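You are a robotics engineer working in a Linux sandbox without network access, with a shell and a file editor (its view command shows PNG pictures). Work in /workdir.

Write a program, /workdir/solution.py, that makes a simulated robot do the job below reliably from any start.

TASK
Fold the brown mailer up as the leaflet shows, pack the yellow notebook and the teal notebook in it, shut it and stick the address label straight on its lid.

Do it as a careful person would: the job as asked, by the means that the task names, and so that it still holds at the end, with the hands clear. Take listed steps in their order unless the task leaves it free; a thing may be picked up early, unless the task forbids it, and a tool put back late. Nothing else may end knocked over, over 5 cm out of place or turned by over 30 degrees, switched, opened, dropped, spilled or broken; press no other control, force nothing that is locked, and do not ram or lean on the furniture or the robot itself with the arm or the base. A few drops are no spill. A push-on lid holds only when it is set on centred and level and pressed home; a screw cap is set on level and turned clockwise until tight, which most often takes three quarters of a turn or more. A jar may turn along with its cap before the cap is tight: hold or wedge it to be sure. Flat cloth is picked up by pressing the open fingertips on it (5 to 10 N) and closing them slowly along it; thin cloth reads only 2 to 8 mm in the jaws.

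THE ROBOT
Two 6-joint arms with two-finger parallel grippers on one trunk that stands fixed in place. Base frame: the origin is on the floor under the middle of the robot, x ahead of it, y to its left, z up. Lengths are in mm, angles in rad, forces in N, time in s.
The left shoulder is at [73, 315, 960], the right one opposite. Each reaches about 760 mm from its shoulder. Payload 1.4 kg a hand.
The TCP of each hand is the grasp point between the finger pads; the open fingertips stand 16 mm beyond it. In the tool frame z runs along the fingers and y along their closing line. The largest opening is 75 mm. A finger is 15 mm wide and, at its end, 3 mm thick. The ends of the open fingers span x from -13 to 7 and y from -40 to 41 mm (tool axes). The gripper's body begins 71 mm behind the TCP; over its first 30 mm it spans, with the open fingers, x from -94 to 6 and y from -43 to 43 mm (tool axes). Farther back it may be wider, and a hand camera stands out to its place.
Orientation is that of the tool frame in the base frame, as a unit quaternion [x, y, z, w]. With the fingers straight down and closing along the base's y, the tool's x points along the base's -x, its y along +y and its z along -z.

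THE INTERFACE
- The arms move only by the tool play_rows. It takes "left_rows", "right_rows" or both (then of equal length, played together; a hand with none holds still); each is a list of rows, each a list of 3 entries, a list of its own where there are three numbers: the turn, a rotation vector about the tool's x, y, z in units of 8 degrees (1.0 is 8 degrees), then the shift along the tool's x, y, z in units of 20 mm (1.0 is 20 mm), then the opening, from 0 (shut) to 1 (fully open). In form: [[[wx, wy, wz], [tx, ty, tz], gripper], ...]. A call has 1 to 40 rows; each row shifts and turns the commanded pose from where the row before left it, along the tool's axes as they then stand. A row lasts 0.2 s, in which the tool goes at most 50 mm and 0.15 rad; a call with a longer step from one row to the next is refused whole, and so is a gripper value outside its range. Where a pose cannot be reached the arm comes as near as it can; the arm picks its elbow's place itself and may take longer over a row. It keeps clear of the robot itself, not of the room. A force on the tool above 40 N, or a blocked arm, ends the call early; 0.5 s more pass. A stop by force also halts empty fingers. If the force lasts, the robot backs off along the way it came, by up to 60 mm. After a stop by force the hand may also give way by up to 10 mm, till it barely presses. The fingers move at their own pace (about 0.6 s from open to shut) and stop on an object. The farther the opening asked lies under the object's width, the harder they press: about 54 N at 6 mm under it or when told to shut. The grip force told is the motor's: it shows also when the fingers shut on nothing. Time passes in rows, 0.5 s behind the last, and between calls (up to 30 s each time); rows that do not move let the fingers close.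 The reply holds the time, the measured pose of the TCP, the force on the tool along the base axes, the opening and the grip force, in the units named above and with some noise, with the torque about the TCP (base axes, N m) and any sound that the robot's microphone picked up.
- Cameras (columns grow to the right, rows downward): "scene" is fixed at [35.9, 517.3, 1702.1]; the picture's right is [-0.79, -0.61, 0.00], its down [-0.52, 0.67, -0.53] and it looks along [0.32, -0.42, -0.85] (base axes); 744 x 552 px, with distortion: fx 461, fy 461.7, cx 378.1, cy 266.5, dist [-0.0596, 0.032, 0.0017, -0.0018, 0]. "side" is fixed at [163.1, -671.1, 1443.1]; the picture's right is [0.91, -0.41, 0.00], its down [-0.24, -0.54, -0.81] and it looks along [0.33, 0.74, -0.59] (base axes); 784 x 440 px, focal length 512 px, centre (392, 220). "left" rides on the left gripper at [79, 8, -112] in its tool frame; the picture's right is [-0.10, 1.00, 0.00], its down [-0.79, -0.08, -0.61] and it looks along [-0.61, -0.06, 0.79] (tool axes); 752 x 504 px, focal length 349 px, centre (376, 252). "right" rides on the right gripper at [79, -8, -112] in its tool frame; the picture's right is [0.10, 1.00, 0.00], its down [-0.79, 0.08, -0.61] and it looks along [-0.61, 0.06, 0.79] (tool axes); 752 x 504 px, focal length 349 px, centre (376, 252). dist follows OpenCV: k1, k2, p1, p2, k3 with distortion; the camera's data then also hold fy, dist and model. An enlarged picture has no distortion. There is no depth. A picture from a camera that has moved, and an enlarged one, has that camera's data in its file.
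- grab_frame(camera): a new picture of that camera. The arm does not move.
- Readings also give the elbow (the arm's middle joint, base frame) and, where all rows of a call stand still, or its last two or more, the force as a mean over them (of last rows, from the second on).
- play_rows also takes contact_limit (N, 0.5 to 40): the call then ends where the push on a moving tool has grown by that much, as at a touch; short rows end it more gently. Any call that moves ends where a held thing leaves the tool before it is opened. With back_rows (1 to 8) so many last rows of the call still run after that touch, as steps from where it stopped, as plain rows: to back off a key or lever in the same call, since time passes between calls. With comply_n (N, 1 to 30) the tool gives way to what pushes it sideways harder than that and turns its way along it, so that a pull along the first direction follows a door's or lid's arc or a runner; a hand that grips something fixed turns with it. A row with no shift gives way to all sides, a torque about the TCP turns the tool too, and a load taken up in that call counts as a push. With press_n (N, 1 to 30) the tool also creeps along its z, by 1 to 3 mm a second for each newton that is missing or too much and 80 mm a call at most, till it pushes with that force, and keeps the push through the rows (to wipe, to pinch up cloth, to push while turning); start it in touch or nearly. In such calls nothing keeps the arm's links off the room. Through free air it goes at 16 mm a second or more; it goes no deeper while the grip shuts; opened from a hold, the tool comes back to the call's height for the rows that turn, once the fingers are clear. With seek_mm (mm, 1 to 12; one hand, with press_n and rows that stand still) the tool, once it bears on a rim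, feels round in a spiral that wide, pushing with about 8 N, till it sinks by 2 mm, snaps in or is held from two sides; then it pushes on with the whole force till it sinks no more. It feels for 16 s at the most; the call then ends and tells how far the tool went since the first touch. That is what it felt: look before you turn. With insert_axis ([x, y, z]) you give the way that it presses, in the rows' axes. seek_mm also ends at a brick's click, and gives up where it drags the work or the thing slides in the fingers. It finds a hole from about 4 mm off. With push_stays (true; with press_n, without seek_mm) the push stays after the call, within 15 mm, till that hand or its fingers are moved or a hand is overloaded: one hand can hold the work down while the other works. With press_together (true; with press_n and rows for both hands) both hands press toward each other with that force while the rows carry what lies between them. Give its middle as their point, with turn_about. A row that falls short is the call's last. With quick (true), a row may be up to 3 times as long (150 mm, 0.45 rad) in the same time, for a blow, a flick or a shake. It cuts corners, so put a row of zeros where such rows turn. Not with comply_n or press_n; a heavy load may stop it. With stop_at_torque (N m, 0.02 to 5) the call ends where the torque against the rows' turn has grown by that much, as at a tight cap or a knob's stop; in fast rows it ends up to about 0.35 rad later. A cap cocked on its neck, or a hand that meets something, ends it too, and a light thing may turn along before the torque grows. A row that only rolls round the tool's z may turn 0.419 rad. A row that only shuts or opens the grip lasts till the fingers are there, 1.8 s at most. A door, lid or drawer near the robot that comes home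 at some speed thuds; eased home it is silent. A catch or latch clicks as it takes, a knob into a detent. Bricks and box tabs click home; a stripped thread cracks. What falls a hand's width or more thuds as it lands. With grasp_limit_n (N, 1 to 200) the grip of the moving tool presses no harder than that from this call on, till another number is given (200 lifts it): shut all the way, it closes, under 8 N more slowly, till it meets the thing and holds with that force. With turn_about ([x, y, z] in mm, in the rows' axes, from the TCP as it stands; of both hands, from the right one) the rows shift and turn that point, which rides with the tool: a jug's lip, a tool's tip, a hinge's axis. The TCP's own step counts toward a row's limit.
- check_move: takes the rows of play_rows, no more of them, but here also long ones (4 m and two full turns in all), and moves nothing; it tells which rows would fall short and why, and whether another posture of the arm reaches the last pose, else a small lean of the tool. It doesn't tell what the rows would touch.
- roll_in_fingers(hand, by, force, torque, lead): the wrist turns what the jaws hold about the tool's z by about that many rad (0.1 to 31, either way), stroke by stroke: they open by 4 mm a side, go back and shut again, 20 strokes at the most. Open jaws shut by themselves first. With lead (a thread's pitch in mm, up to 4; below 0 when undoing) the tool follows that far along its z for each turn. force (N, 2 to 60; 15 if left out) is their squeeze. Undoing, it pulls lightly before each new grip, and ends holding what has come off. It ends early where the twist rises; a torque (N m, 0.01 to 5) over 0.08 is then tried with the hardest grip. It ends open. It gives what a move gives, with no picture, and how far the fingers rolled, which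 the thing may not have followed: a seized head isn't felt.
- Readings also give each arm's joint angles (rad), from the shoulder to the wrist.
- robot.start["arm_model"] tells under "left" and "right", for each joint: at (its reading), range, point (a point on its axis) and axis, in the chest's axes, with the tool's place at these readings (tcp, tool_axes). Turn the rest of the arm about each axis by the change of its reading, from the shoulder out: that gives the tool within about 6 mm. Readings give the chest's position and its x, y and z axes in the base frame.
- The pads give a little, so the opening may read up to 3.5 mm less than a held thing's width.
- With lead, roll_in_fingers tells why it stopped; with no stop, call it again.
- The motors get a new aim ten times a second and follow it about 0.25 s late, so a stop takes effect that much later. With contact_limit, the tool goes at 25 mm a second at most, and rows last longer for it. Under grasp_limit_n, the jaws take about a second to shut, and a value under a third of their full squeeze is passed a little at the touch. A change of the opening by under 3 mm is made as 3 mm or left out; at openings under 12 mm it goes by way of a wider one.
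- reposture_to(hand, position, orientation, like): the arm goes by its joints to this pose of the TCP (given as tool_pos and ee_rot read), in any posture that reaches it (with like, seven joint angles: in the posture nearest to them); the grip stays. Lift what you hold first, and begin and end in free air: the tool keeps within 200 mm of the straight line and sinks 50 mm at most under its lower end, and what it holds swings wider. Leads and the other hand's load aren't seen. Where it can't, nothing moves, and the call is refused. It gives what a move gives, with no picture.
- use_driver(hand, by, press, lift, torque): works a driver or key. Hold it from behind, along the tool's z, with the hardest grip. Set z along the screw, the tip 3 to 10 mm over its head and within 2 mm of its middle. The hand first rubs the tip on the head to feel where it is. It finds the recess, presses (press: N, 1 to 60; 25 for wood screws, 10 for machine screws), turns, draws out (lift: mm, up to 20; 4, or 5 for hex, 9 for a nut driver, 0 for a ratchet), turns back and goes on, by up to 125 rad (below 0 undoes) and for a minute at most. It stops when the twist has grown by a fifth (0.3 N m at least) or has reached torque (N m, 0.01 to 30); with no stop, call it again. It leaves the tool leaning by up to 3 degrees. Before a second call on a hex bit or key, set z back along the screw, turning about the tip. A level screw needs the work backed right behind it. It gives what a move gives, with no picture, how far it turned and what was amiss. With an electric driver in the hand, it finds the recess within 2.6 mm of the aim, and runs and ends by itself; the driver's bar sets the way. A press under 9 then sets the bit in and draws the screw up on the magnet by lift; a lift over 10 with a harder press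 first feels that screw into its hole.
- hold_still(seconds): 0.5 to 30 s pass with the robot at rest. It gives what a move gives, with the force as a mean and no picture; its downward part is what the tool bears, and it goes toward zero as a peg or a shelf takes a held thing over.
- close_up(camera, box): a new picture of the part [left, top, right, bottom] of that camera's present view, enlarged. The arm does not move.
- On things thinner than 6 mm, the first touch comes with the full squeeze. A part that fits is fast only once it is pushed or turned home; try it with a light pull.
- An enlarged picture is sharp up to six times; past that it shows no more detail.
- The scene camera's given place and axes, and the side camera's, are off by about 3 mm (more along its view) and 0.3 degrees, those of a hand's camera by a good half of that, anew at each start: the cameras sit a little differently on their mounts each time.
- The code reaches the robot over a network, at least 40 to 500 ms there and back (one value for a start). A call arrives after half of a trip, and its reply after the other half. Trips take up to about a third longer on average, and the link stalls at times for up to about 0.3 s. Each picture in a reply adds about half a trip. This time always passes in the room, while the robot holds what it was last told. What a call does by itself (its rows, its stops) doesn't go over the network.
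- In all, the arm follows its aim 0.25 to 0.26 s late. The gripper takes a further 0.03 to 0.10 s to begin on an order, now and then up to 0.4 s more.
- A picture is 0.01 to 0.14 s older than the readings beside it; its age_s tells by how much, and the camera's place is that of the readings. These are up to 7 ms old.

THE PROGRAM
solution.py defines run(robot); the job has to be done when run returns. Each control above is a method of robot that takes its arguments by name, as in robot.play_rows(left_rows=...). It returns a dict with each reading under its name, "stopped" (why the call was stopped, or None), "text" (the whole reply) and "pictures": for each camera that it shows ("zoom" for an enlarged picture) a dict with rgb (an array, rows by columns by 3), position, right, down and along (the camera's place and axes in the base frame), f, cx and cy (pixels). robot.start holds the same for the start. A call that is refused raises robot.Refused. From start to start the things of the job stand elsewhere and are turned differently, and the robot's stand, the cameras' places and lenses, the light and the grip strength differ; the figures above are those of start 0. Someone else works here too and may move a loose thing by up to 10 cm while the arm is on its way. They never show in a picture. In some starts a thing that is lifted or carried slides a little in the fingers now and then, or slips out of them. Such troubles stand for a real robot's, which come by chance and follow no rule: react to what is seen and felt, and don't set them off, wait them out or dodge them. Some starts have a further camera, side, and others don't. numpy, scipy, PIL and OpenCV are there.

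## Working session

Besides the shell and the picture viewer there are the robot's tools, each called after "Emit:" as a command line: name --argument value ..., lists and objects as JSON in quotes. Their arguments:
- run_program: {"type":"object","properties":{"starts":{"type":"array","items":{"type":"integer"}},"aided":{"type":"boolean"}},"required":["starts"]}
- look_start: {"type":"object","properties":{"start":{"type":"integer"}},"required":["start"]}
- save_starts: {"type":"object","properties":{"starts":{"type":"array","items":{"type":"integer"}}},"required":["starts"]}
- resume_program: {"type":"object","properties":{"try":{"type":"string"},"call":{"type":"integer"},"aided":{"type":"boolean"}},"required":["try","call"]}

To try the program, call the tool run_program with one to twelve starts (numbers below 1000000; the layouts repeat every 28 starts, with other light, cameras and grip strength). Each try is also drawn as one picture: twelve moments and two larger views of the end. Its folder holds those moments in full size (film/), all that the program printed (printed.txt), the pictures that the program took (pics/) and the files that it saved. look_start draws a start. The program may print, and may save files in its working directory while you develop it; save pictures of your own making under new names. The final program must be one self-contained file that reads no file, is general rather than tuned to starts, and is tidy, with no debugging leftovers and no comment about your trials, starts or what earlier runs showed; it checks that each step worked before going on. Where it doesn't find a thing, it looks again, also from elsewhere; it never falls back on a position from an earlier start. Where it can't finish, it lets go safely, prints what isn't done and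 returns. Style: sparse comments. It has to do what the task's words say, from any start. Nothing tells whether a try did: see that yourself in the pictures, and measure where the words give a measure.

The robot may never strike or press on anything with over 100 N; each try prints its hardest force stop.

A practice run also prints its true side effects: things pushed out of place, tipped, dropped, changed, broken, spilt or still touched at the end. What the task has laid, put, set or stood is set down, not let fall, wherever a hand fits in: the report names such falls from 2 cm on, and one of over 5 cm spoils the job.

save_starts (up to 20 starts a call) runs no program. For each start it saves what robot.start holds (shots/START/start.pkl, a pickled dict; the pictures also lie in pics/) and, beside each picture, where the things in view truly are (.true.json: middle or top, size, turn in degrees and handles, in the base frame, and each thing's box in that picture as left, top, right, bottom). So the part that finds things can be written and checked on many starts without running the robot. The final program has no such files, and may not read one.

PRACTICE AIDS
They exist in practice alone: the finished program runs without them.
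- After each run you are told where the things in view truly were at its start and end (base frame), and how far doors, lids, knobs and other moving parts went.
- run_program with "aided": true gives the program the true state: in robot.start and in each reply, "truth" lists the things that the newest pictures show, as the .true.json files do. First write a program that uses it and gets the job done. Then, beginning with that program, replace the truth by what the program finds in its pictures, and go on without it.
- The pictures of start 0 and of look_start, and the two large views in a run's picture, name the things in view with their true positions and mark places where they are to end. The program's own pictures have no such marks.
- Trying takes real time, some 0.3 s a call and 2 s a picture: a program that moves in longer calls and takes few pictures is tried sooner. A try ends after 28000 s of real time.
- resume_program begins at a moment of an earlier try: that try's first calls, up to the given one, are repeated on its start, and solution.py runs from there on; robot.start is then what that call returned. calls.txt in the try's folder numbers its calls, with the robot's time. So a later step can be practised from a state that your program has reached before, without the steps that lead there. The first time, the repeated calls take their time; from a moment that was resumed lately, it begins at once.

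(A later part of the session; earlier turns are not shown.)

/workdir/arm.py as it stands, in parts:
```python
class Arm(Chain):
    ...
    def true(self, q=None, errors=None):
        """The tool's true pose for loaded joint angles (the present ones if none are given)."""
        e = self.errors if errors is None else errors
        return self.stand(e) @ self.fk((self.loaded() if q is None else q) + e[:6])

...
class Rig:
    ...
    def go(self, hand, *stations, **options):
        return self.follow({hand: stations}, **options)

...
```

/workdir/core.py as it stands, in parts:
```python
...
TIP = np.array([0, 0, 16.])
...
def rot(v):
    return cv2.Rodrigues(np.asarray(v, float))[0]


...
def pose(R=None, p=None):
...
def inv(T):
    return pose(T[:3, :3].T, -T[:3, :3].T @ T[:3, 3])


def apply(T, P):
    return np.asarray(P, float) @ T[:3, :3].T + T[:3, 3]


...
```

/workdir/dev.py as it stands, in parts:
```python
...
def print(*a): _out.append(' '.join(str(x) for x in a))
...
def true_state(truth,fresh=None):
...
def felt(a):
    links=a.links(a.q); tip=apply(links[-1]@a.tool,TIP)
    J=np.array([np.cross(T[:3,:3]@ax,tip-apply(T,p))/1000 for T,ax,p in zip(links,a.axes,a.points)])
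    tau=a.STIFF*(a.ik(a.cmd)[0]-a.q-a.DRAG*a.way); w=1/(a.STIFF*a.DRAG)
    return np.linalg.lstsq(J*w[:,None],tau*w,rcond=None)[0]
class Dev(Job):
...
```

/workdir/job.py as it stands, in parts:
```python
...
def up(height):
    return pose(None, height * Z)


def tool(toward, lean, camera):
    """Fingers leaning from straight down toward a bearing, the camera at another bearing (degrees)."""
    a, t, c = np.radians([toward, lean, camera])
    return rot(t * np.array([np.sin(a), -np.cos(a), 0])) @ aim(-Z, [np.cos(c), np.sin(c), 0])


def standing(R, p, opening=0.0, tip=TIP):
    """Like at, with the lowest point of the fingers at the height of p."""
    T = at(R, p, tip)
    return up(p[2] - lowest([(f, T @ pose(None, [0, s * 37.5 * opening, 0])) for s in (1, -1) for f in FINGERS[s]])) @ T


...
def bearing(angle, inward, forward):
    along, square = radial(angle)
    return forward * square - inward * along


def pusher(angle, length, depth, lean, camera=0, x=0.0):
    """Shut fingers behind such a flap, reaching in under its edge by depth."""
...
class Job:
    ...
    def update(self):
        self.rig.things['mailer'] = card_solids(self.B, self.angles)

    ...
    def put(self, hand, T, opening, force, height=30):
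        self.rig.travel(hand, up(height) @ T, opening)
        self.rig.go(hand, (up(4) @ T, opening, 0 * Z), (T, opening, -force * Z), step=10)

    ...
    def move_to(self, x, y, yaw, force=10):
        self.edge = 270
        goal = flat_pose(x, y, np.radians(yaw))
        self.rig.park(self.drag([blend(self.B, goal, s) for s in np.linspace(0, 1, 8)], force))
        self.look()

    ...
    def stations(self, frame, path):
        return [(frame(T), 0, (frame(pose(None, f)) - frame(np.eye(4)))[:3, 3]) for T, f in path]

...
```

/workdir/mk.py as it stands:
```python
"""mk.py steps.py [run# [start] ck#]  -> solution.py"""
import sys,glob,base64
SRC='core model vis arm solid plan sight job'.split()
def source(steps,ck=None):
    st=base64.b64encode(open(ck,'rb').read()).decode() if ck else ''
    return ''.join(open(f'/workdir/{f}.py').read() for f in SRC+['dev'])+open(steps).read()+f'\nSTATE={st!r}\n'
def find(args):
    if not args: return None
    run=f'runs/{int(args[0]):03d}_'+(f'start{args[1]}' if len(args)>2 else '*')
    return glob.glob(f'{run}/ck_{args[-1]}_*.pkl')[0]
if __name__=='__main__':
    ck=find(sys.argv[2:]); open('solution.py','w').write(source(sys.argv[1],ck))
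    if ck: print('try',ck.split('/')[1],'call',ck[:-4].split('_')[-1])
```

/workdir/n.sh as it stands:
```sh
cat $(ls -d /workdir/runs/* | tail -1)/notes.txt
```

Emit:
resume_program --try "023_start2" --call 66 --aided true

```text
start 2: the program ran to its end; ended at 183 s after 26 calls; force stops 0; side effects: none; picture: runs/026_start2/film.png
truly, at the start (base frame, mm): brown mailer middle [470.0, 18.0, 761.0], turned 169.0 degrees; yellow notebook middle [559.0, 251.0, 815.0], turned 0.0 degrees; brown mailer inside top [470.0, 14.0, 763.0], turned 169.0 degrees; teal notebook middle [550.0, 196.0, 815.0], turned 0.0 degrees; address label middle [411.0, -460.0, 835.0], turned -84.0 degrees; brown mailer right front ear middle [366.0, 124.0, 761.0], turned to -0.0 degrees (shut 90.0, open 0.0); brown mailer right inner wall middle [297.0, 50.0, 761.0], turned to 0.0 degrees (shut 90.0, open 0.0); brown mailer right wall top middle [323.0, 45.0, 761.0], turned to 0.0 degrees (shut 90.0, open 0.0); brown mailer right outer wall middle [350.0, 40.0, 761.0], turned to 0.0 degrees (shut 90.0, open 0.0); brown mailer right lid wing middle [336.0, -134.0, 761.0], turned to 0.0 degrees (shut 90.0, open 0.0); brown mailer right back ear middle [335.0, -44.0, 761.0], turned to 0.0 degrees (shut 90.0, open 0.0); brown mailer lid middle [439.0, -151.0, 761.0], turned to -0.0 degrees (shut 90.0, open 0.0); brown mailer front wall middle [486.0, 102.0, 761.0], turned to 0.0 degrees (shut 90.0, open 0.0); brown mailer tuck flap middle [424.0, -231.0, 761.0], turned to -0.0 degrees (shut 90.0, open 0.0); brown mailer back wall middle [454.0, -68.0, 761.0], turned to -0.0 degrees (shut 90.0, open 0.0); sample holder middle [554.0, 224.0, 776.0], turned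 -99.0 degrees
truly, at the end (base frame, mm): brown mailer middle [414.0, -48.0, 761.0], turned 177.0 degrees; yellow notebook middle [559.0, 251.0, 815.0], turned 0.0 degrees; brown mailer inside top [414.0, -52.0, 763.0], turned 177.0 degrees; teal notebook middle [550.0, 196.0, 815.0], turned 0.0 degrees; address label middle [411.0, -460.0, 835.0], turned -84.0 degrees; brown mailer tuck flap middle [400.0, -301.0, 761.0], turned to 0.0 degrees (shut 90.0, open 0.0); label feeder middle [451.0, -456.0, 797.0], turned -84.0 degrees; brown mailer right lid wing middle [301.0, -217.0, 762.0], turned to 0.0 degrees (shut 90.0, open 0.0); brown mailer lid middle [405.0, -220.0, 762.0], turned to -0.0 degrees (shut 90.0, open 0.0); brown mailer right back ear middle [287.0, -127.0, 762.0], turned to 0.0 degrees (shut 90.0, open 0.0); brown mailer left lid wing middle [509.0, -228.0, 762.0], turned to 0.0 degrees (shut 90.0, open 0.0); brown mailer back wall middle [409.0, -135.0, 762.0], turned to 0.0 degrees (shut 90.0, open 0.0); sample holder middle [554.0, 224.0, 776.0], turned -99.0 degrees; brown mailer right front ear middle [296.0, 43.0, 762.0], turned to 0.0 degrees (shut 90.0, open 0.0); brown mailer right outer wall middle [292.0, -42.0, 762.0], turned to 0.0 degrees (shut 90.0, open 0.0); brown mailer left back ear middle [532.0, -140.0, 762.0], turned to 0.0 degrees (shut 90.0, open 0.0)
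truly, parts that move: brown mailer right front ear turns from 90 (shut) to 0 (open) degrees: -0 at the start, -0 to -0 on the way, 0 at the end; brown mailer right inner wall turns from 90 (shut) to 0 (open) degrees: 0 at the start, 0 to 0 on the way, -0 at the end; brown mailer right wall top turns from 90 (shut) to 0 (open) degrees: 0 at the start, 0 to 0 on the way, -0 at the end; brown mailer right outer wall turns from 90 (shut) to 0 (open) degrees: 0 at the start, 0 to 0 on the way, 0 at the end; brown mailer right lid wing turns from 90 (shut) to 0 (open) degrees: 0 at the start, 0 to 0 on the way, 0 at the end; brown mailer right back ear turns from 90 (shut) to 0 (open) degrees: 0 at the start, 0 to 0 on the way, 0 at the end; brown mailer lid turns from 90 (shut) to 0 (open) degrees: -0 at the start, -0 to -0 on the way, -0 at the end; brown mailer front wall turns from 90 (shut) to 0 (open) degrees: 0 at the start, 0 to 0.1 on the way, 0 at the end
```

```bash
cd /workdir && sh n.sh
```

```text
== x1
pry #72 t=147 B=(410.2,-48.1,177.2)  |l e=[-7.9 54.  20.4] F=[ 0.1 -0.2  0.6] w=0
off #73 t=150 B=(410.2,-48.1,177.2) 
at 45 R=0.4 N=-0.8 r=1 s=52.1 #75 t=155 B=(410.2,-48.1,177.2)  |l e=[-5.9 28.9 28.1] F=[ 0.4 -0.8  0.4] w=0
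at 60 R=0.2 N=-0.3 r=-9 s=55.8 #76 t=156 B=(410.2,-48.1,177.2)  |l e=[-4.2 31.1 25. ] F=[ 0.1 -0.3  0.2] w=0
at 90 R=-0.1 N=-0.1 r=-25 s=50.6 #77 t=158 B=(410.2,-48.1,177.2)  |l e=[-3.2 28.5 13.8] F=[ 0.  -0.1 -0.1] w=0
at 105 R=0.2 N=-0.7 r=-30 s=42.2 #78 t=159 B=(410.2,-48.1,177.2)  |l e=[-1.1 23.7  6.3] F=[ 0.3 -0.7  0.2] w=0
at 120 R=0.2 N=-0.5 r=-32 s=31.2 #79 t=160 B=(410.2,-48.1,177.2)  |l e=[ 0.  17.  -1.4] F=[ 0.3 -0.5  0.2] w=0
at 135 R=-0.0 N=-0.2 r=-30 s=15.9 #80 t=162 B=(410.2,-48.1,177.2)  |l e=[  3.2   6.8 -11. ] F=[-0.1 -0.2 -0. ] w=0
at 150 R=-0.4 N=0.1 r=-26 s=2.1 #81 t=163 B=(410.2,-48.1,177.2)  |l e=[  4.9  -3.7 -17.1] F=[-0.1  0.1 -0.4] w=0
at 160 R=-1.7 N=0.1 r=-26 s=2.5 #82 t=164 B=(410.2,-48.1,177.2)  |l e=[  4.5  -7.  -10.8] F=[-0.2  0.1 -1.7] w=0
at 168 R=-3.4 N=0.3 r=-25 s=0.7 #83 t=166 B=(410.2,-48.1,177.2)  |l e=[ 5.  -9.3 -7.6] F=[-0.4  0.3 -3.4] w=0
rest #85 t=169 B=(410.2,-48.1,177.2) 
done 53s #92 t=183 B=(410.3,-47.9,177.3) 
```

```bash
cd /workdir && cat > st.py <<'E'
STEPS=['calibrate','fake_survey','move_to(410,-20,180)','move_to(395,-80,183,5)','x1']
def x1(s):
    rig=s.rig
    def now():
        r=rig.robot; B,A=true_state(r.truth,r.fresh); s.B=s.G@B; s.angles.update(A); s.update(); return A
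    L,F,place=s.frame(); R3=s.B[:3,:3]
    s.put(L, place(standing(tool(-90, 25, 0), [40, -5, 1.5])), 0, 25); now()
    for x,g,lean,down,N in ((40,0,0,2,9),(40,0,0,5,11),(40,0,-6,5,11),(40,0,8,5,11),(40,1,0,2,9),(40,1,0,5,11),(55,0,0,2,9),(55,0,0,5,11),(25,0,0,2,9),(25,0,0,5,11)):
        frame=lambda T:place(pose(rot(Z*np.pi),[x,-62.5,0])@T); Rf=frame(np.eye(4))[:3,:3]
        if g: continue
        path=[(pusher(a,48,0,lean,180),bearing(a,N,a/2)-down*Z*(a==0)) for a in (0,5,10)]
        s.put(F,frame(pose(None,5*Y)@path[0][0]),0,1 if down==2 else 3,height=15); a=rig[F]
        tip=lambda:apply(inv(frame(np.eye(4)))@a.true(),TIP)[1:]
        out=[tip(),(felt(a)@Rf)[1:]]
        rig.go(F,*s.stations(frame,path[:1]),step=3); out+=['push',tip(),(felt(a)@Rf)[1:],round(np.degrees(np.arcsin(-(a.true()[:3,2]@Rf)[1])),1)]
        rig.go(F,*s.stations(frame,path[1:]),step=4); out+=['lift',tip(),(felt(a)@Rf)[1:],now()['front']]
        print(x,lean,down,N,*out)
        rig.go(F,(up(10)@frame(pose(None,5*Y)@path[0][0]),0,0*Z),step=8); now()
Dev.x1=x1
E
python off.py st.py 23 4 | tail -1; python mk.py st.py 23 4
```

```text
== x1 1.2s cpu, t=202
try 023_start2 call 66
```

Emit:
resume_program --try "023_start2" --call 66 --aided true

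```text
start 2: the program ran to its end; ended at 207 s after 43 calls; force stops 0; side effects: sampler is still touched; picture: runs/027_start2/film.png
truly, at the start (base frame, mm): brown mailer middle [470.0, 18.0, 761.0], turned 169.0 degrees; yellow notebook middle [559.0, 251.0, 815.0], turned 0.0 degrees; brown mailer inside top [470.0, 14.0, 763.0], turned 169.0 degrees; teal notebook middle [550.0, 196.0, 815.0], turned 0.0 degrees; address label middle [411.0, -460.0, 835.0], turned -84.0 degrees; brown mailer right front ear middle [366.0, 124.0, 761.0], turned to -0.0 degrees (shut 90.0, open 0.0); brown mailer right inner wall middle [297.0, 50.0, 761.0], turned to 0.0 degrees (shut 90.0, open 0.0); brown mailer right wall top middle [323.0, 45.0, 761.0], turned to 0.0 degrees (shut 90.0, open 0.0); brown mailer right outer wall middle [350.0, 40.0, 761.0], turned to 0.0 degrees (shut 90.0, open 0.0); brown mailer right lid wing middle [336.0, -134.0, 761.0], turned to 0.0 degrees (shut 90.0, open 0.0); brown mailer right back ear middle [335.0, -44.0, 761.0], turned to 0.0 degrees (shut 90.0, open 0.0); brown mailer lid middle [439.0, -151.0, 761.0], turned to -0.0 degrees (shut 90.0, open 0.0); brown mailer front wall middle [486.0, 102.0, 761.0], turned to 0.0 degrees (shut 90.0, open 0.0); brown mailer tuck flap middle [424.0, -231.0, 761.0], turned to -0.0 degrees (shut 90.0, open 0.0); brown mailer back wall middle [454.0, -68.0, 761.0], turned to -0.0 degrees (shut 90.0, open 0.0); sample holder middle [554.0, 224.0, 776.0], turned -99.0 degrees
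truly, at the end (base frame, mm): brown mailer middle [414.0, -50.0, 761.0], turned 177.0 degrees; yellow notebook middle [559.0, 251.0, 815.0], turned 0.0 degrees; brown mailer inside top [414.0, -54.0, 763.0], turned 177.0 degrees; teal notebook middle [550.0, 196.0, 815.0], turned 0.0 degrees; address label middle [411.0, -460.0, 835.0], turned -84.0 degrees; brown mailer front wall middle [419.0, 36.0, 761.0], turned to 0.0 degrees (shut 90.0, open 0.0); brown mailer right outer wall middle [292.0, -44.0, 762.0], turned to 0.0 degrees (shut 90.0, open 0.0); brown mailer back wall middle [410.0, -137.0, 762.0], turned to 0.0 degrees (shut 90.0, open 0.0); brown mailer right front ear middle [297.0, 42.0, 762.0], turned to 0.0 degrees (shut 90.0, open 0.0); brown mailer right wall top middle [265.0, -42.0, 762.0], turned to -0.0 degrees (shut 90.0, open 0.0); brown mailer right back ear middle [288.0, -129.0, 762.0], turned to 0.1 degrees (shut 90.0, open 0.0); brown mailer right inner wall middle [238.0, -41.0, 762.0], turned to -0.0 degrees (shut 90.0, open 0.0); brown mailer left front ear middle [541.0, 28.0, 762.0], turned to 0.0 degrees (shut 90.0, open 0.0); brown mailer left outer wall middle [537.0, -57.0, 762.0], turned to 0.1 degrees (shut 90.0, open 0.0); brown mailer lid middle [405.0, -221.0, 762.0], turned to -0.0 degrees (shut 90.0, open 0.0); brown mailer right lid wing middle [301.0, -218.0, 762.0], turned to 0.0 degrees (shut 90.0, open 0.0)
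truly, parts that move: brown mailer right front ear turns from 90 (shut) to 0 (open) degrees: -0 at the start, -0 to -0 on the way, 0 at the end; brown mailer right inner wall turns from 90 (shut) to 0 (open) degrees: 0 at the start, 0 to 0 on the way, -0 at the end; brown mailer right wall top turns from 90 (shut) to 0 (open) degrees: 0 at the start, 0 to 0 on the way, -0 at the end; brown mailer right outer wall turns from 90 (shut) to 0 (open) degrees: 0 at the start, 0 to 0 on the way, 0 at the end; brown mailer right lid wing turns from 90 (shut) to 0 (open) degrees: 0 at the start, 0 to 0 on the way, 0 at the end; brown mailer right back ear turns from 90 (shut) to 0 (open) degrees: 0 at the start, 0 to 0.1 on the way, 0.1 at the end; brown mailer lid turns from 90 (shut) to 0 (open) degrees: -0 at the start, -0 to -0 on the way, -0 at the end; brown mailer front wall turns from 90 (shut) to 0 (open) degrees: 0 at the start, 0 to 12.5 on the way, 0 at the end
```

```bash
cd /workdir && sh n.sh
```

```text
== x1
40 0 2 9 [55.8 -2. ] [ 0.1 -0.5] push [45.2 -1.1] [-8.3 -1.3] 1.8 lift [43.7  9.9] [-9.4  2.4] 11.9
40 0 5 11 [56.5 -2.1] [-0.2 -2.8] push [45.  -1.4] [-11.   -5.2] 1.7 lift [43.2  9.8] [-11.3   2.6] 12.1
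40 -6 5 11 [56.6 -1.8] [-0.4 -2.6] push [44.3 -1.5] [-11.1  -5.9] -4.4 lift [43.1 10. ] [-11.4   1.9] 12.5
40 8 5 11 [55.8 -1.7] [-0.3 -3.3] push [44.4 -0.6] [-10.5  -3.7] 9.8 lift [43.1  9.4] [-11.4   2.7] 10.9
55 0 2 9 [57.4 -1.7] [-0.  -0.4] push [45.2 -0.8] [-8.4 -1.4] 1.7 lift [43.7  8.4] [-9.3  2.7] 10.6
55 0 5 11 [56.3 -1.7] [-0.2 -2.9] push [44.9 -0.9] [-10.6  -4.4] 2.0 lift [43.3  8.7] [-11.4   2.6] 11.0
25 0 2 9 [56.1 -2. ] [-0.4 -1.3] push [45.5 -1.4] [-8.6 -1.6] 1.7 lift [44.6  8.6] [-9.4  2.5] 10.7
25 0 5 11 [55.6 -2.1] [-0.2 -3.6] push [44.5 -2.2] [-10.5  -4.3] 1.9 lift [42.7  9.1] [-11.3   2.2] 11.3
done 94s #109 t=207 B=(410.3,-49.9,177.3) 
```

```bash
cd /workdir && ls && wc -l *.py
```

```text
arm.py
cal22.py
core.py
dev.py
e1.py
e10.py
e11.py
e2.py
e3.py
e4.py
e5.py
e6.py
e7.py
e8.py
e9.py
exp.py
geo0.py
job.py
mk.py
mk.sh
model.py
n.sh
off.py
pics
plan.py
runs
shots
show.py
sight.py
solid.py
solution.py
st.py
start0
t1.py
t10.py
t11.py
t12.py
t13.py
t14.py
t15.py
t16.py
t2.py
t3.py
t4.py
t5.py
t6.py
t7.py
t8.py
t9.py
ut.py
v
vis.py
   167 arm.py
     1 cal22.py
   105 core.py
    95 dev.py
    34 e1.py
    26 e10.py
     5 e11.py
    44 e2.py
    13 e3.py
    28 e4.py
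    26 e5.py
    27 e6.py
    24 e7.py
    33 e8.py
    28 e9.py
    47 exp.py
    20 geo0.py
   161 job.py
    13 mk.py
    37 model.py
    44 off.py
   104 plan.py
    12 show.py
   182 sight.py
    87 solid.py
  1086 solution.py
    19 st.py
    11 t1.py
     9 t10.py
    11 t11.py
    14 t12.py
    42 t13.py
    11 t14.py
    14 t15.py
     3 t16.py
    34 t2.py
    30 t3.py
    11 t4.py
    26 t5.py
    19 t6.py
    27 t7.py
    15 t8.py
    22 t9.py
    40 ut.py
   127 vis.py
  2934 total
```

```bash
cd /workdir && cat core.py model.py vis.py
```

```text
import numpy as np
import cv2
from scipy.spatial import ConvexHull
from scipy.spatial.transform import Rotation as Rot

np.set_printoptions(precision=1, suppress=True, linewidth=200)
HANDS = ('left', 'right')
X, Y, Z = np.eye(3)
TIP = np.array([0, 0, 16.])


def unit(v):
    v = np.asarray(v, float)
    return v / np.linalg.norm(v)


def rot(v):
    return cv2.Rodrigues(np.asarray(v, float))[0]


def rotvec(R):
    return Rot.from_matrix(R).as_rotvec()


def pose(R=None, p=None):
    T = np.eye(4)
    if R is not None:
        T[:3, :3] = R
    if p is not None:
        T[:3, 3] = p
    return T


def inv(T):
    return pose(T[:3, :3].T, -T[:3, :3].T @ T[:3, 3])


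def apply(T, P):
    return np.asarray(P, float) @ T[:3, :3].T + T[:3, 3]


def hinge(point, axis, angle):
    R = rot(np.asarray(axis, float) * angle)
    return pose(R, point - R @ point)


def aim(z, x):
    """Tool orientation with the fingers along z and the camera side toward x."""
    z = unit(z)
    x = unit(x - np.dot(x, z) * z)
    return np.column_stack([x, np.cross(z, x), z])


def blend(A, B, s):
    return pose(A[:3, :3] @ rot(s * rotvec(A[:3, :3].T @ B[:3, :3])), A[:3, 3] + s * (B[:3, 3] - A[:3, 3]))


def wrap(a):
    return (a + np.pi) % (2 * np.pi) - np.pi


class Chain:
    """Kinematics of one arm; joint vectors have six entries."""
    REST = np.array([0, 0, np.pi / 2, np.pi / 2, np.pi / 2, 0])
    LO = np.array([-2.583, -1.536, 0.035, -1.536, 0.035, -2.059])
    HI = np.array([3.019, 2.059, 3.054, 1.536, 3.107, 2.059])

    def __init__(self, hand):
        s = self.s = 1 if hand == 'left' else -1
        self.base = np.array([60., 300 * s, 960])
        self.points = self.base + np.array([[0, 0, 0], [20, 0, 0], [20, 0, 264], [265, 0, 324], [265, 0, 250], [265, 0, 250.]])
        self.axes = np.array([-s * Z, Y, Y, Y, s * X, s * Z])
        self.tool = pose(np.diag([-1., 1, -1]), self.base + [221, 0, 83.7])

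    def links(self, q):
        T, out = np.eye(4), []
        for p, a, d in zip(self.points, self.axes, q - self.REST):
            T = T @ hinge(p, a, d)
            out.append(T)
        return out

    def fk(self, q):
        return self.links(q)[-1] @ self.tool

    def ik(self, T):
        x, z = T[:3, 0], T[:3, 2]
        w = T[:3, 3] - 166.3 * z - 44 * x - self.base
        az = np.arctan2(w[1], w[0])
        e, n = np.array([np.cos(az), np.sin(az), 0]), np.array([-np.sin(az), np.cos(az), 0])
        pitch = np.arctan2(-z @ e, -z[2])
        side = np.arcsin(np.clip(z @ n, -1, 1))
        r, h = w @ e + 74 * np.sin(pitch) - 20, w[2] + 74 * np.cos(pitch)
        a, b, d = 264., np.hypot(245, 60), np.hypot(r, h)
        bend = np.arccos(np.clip((d * d - a * a - b * b) / (2 * a * b), -1, 1))
        q2 = np.arctan2(r, h) - np.arctan2(b * np.sin(bend), a + b * np.cos(bend))
        q3 = bend + np.arctan2(60, 245)
        q = np.array([-self.s * az, q2, q3, wrap(pitch + np.pi - q2 - q3), np.pi / 2 + self.s * side, 0])
        R = self.fk(q)[:3, :3]
        q[5] = -self.s * np.arctan2(x @ R[:, 1], x @ R[:, 0])
        return q, d - (a + b)

    def margin(self, T):
        """Least distance to a joint's end in rad; negative where the pose is out of reach."""
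        q, over = self.ik(T)
        return min(np.min(q - self.LO), np.min(self.HI - q), -over / 100)


def _mirror(pts):
    return [(-x, y) for x, y in pts[::-1]]


def _panels():
    """name: (parent, a point of the crease, its axis, outline), in the flat blank's frame; z = 0 is mid card."""
    arc = [(82.5 - 22 + 22 * np.cos(a), 253 + 22 * np.sin(a)) for a in np.linspace(0, np.pi / 2, 5)]
    notch = [(11 * np.cos(a), -110.5 + 11 * np.sin(a)) for a in np.linspace(np.pi, 0, 7)]
    P = {'floor': (None, None, None, [(-98.2, -62.5), (98.2, -62.5), (98.2, 62.5), (-98.2, 62.5)]),
         'front': ('floor', (0, -62.5), -X, [(-95, -110.5)] + notch + [(95, -110.5), (95, -62.5), (-95, -62.5)]),
         'back': ('floor', (0, 62.5), X, [(-95, 62.5), (95, 62.5), (95, 110.5), (-95, 110.5)]),
         'lid': ('back', (0, 110.5), X, [(-87.3, 110.5), (87.3, 110.5), (87.3, 232), (-87.3, 232)]),
         'tuck': ('lid', (0, 232), X, [(-82.5, 232), (82.5, 232)] + arc + _mirror(arc))}
    ear = [(95, 65.7), (149.5, 65.7), (153.5, 69.7), (153.5, 93), (128.5, 106.5), (95, 109)]
    side = {'fear': ('front', 95, [(x, -y) for x, y in ear[::-1]]),
            'bear': ('back', 95, ear),
            'outer': ('floor', 98.2, [(98.2, -64), (146.2, -64), (146.2, 64), (98.2, 64)]),
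            'top': ('outer', 146.2, [(146.2, -60), (153, -60), (153, 60), (146.2, 60)]),
            'inner': ('top', 153, [(153, -59.7), (199.2, -57), (199.2, 57), (153, 59.7)]),
            'wing': ('lid', 87.3, [(87.3, 113), (94, 114.5), (101, 119.5), (110, 131), (119, 146.5), (126.4, 165),
                                   (126.4, 212), (87.3, 225.5)])}
    for s, tag in ((1, 'R'), (-1, 'L')):
        for name, (parent, x, pts) in side.items():
            P[name + tag] = (parent + tag if parent in side else parent, (s * x, 0), -s * Y, pts if s > 0 else _mirror(pts))
    return {k: (a, b and np.array([*b, 0.]), c, np.array([(x, y, 0.) for x, y in d])) for k, (a, b, c, d) in P.items()}


PANELS = _panels()


def panel_poses(B, angles):
    out = {}
    for name, (parent, point, axis, _) in PANELS.items():
        out[name] = B if parent is None else out[parent] @ hinge(point, axis, np.radians(angles.get(name, 0)))
    return out


def camera_pose(pic):
    U, _, V = np.linalg.svd(np.column_stack([pic['right'], pic['down'], pic['along']]))
    return pose(U @ V, pic['position'])


class View:
    """One picture with its camera; T is the camera's pose (right, down, along)."""

    def __init__(self, pic, gain=None):
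        self.rgb = np.asarray(pic['rgb'], np.float32)
        self.T = camera_pose(pic)
        self.f = np.array([pic['f'], pic.get('fy') or pic['f']])
        self.c = np.array([pic['cx'], pic['cy']]) - 0.5
        self.dist = pic.get('dist')
        self.h, self.w = self.rgb.shape[:2]
        self.gain = self.balance() if gain is None else gain
        self.rgb = self.rgb * self.gain.astype(np.float32)
        r, g, b = cv2.GaussianBlur(self.rgb, (0, 0), 0.7).transpose(2, 0, 1)
        self.warm, self.light = r - b, (r + g + b) / 3
        self.card = (r - b > 0.24 * r) & (r - b < 0.66 * r) & (g > 0.62 * r) & (g < 0.9 * r) & (r > 45)

    def balance(self):
        px = self.rgb[::4, ::4].reshape(-1, 3)
        hi, lo = px.max(1), px.min(1)
        grey = px[(hi - lo < 0.24 * hi) & (hi > 70) & (hi < 250)]
        if len(grey) < 200:
            return np.ones(3)
        grey = grey[grey[:, 1] >= np.percentile(grey[:, 1], 40)]
        return np.median(grey[:, 1:2] / grey, axis=0)

    def cover(self, parts, pad):
        """Where the solids show in the picture."""
        mask = np.zeros((self.h, self.w), np.uint8)
        for solid, T in parts:
            C = apply(inv(self.T) @ T, solid.points)
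            C = C[C[:, 2] > 25]
            if len(C) > 2:
                cv2.fillConvexPoly(mask, cv2.convexHull(np.int32(C[:, :2] / C[:, 2:] * self.f + self.c)), 1)
        return cv2.dilate(mask, np.ones((2 * pad + 1, 2 * pad + 1))).astype(np.float32)

    def project(self, P, T=None):
        T = self.T if T is None else T
        C = (np.asarray(P, float) - T[:3, 3]) @ T[:3, :3]
        xy = C[..., :2] / np.maximum(C[..., 2:], 1)
        if self.dist is not None:
            k1, k2, p1, p2, k3 = self.dist
            x, y = xy[..., 0], xy[..., 1]
            r2 = x * x + y * y
            g = 1 + k1 * r2 + k2 * r2 ** 2 + k3 * r2 ** 3
            xy = np.stack([x * g + 2 * p1 * x * y + p2 * (r2 + 2 * x * x), y * g + p1 * (r2 + 2 * y * y) + 2 * p2 * x * y], -1)
        return xy * self.f + self.c

    def inside(self, uv, pad=0):
        return (uv[..., 0] >= pad) & (uv[..., 0] < self.w - 1 - pad) & (uv[..., 1] >= pad) & (uv[..., 1] < self.h - 1 - pad)


def sample(image, uv, border=0):
    uv = np.clip(uv, -1e4, 1e4).astype(np.float32)
    flat = uv.reshape(-1, uv.shape[-2], 2) if uv.ndim > 2 else uv[None]
    out = cv2.remap(image.astype(np.float32), flat[..., 0], flat[..., 1], cv2.INTER_LINEAR, borderValue=(border,) * 4)
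    return out.reshape(uv.shape[:-1] + image.shape[2:])


def nudge(T, d):
    """T turned by d[:3] (rad) and shifted by d[3:] (mm), both in its own axes."""
    return T @ pose(rot(d[:3]), d[3:])


def solve(residual, x, steps, prior=None, scale=1.0, rounds=3):
    """Robust Gauss-Newton; prior is (mean, sigma). Returns the estimate and its information matrix."""
    x = np.array(x, float)
    mean, sigma = prior if prior is not None else (x.copy(), np.asarray(steps) * 1e4)
    for _ in range(rounds):
        r = residual(x)
        J = np.column_stack([(residual(x + e * s) - r) / s for e, s in zip(np.eye(len(x)), steps)])
        w = 1 / (1 + (r / scale) ** 2) ** 2 / scale ** 2
        H = J.T @ (J * w[:, None]) + np.diag(1 / np.asarray(sigma) ** 2)
        x -= np.linalg.solve(H, J.T @ (w * r) + (x - mean) / np.asarray(sigma) ** 2)
    return x, H


def _cut_edges(step=4.0):
    """Points on the cut edges of each panel, with the outward direction there."""
    out = {}
    for name, (_, _, _, poly) in PANELS.items():
        pts, nrm = [], []
        for a, b in zip(poly, np.roll(poly, -1, 0)):
            L = np.linalg.norm(b - a)
            n = np.cross((b - a) / L, Z)
            k = max(1, int(L / step))
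            for p in a + (b - a) * (np.arange(k)[:, None] + 0.5) / k:
                probe = tuple((p + 0.6 * n)[:2])
                if all(cv2.pointPolygonTest(o[3][:, :2].astype(np.float32), probe, False) < 0 for o in PANELS.values()):
                    pts.append(p)
                    nrm.append(n)
        out[name] = (np.reshape(pts, (-1, 3)), np.reshape(nrm, (-1, 3)))
    return out


CUT = _cut_edges()


def _flat_outline():
    P = np.vstack([c[0] for c in CUT.values()])
    N = np.vstack([c[1] for c in CUT.values()])
    ax, ay = np.abs(P[:, 0]), np.abs(P[:, 1])
    keep = ~((ax < 150) & (ay > 61) & (ay < 67)) & ~((ax > 198) & (np.abs(ay - 33) < 14))
    return P[keep] + 1.5 * Z, N[keep]


FLAT, FLAT_OUT = _flat_outline()


def find_edges(view, signal, uv, normal, reach, least):
    """Offsets along the normals (px) of the steepest fall of signal, and whether there is one."""
    t = np.arange(-reach - 1, reach + 1.1, 0.5 if reach < 8 else 1.0)
    line = uv[:, None] + t[None, :, None] * normal[:, None]
    v = sample(signal, line)
    fall = (v[:, :-2] - v[:, 2:]) / (t[2] - t[0])
    fall[(sample(view.hidden, line[:, 1:-1], 1) > 0.01)] = 0
    i = np.argmax(fall * (1 - 0.5 * (t[1:-1] / (reach + 1)) ** 2), 1).clip(1, fall.shape[1] - 2)
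    k = np.arange(len(uv))
    a, b, c = fall[k, i - 1], fall[k, i], fall[k, i + 1]
    shift = np.clip((a - c) / np.minimum(a - 2 * b + c, -1e-6) / 2, -1, 1)
    return t[1:-1][i] + shift * (t[1] - t[0]), (b > least) & (a != 0) & (c != 0)
```

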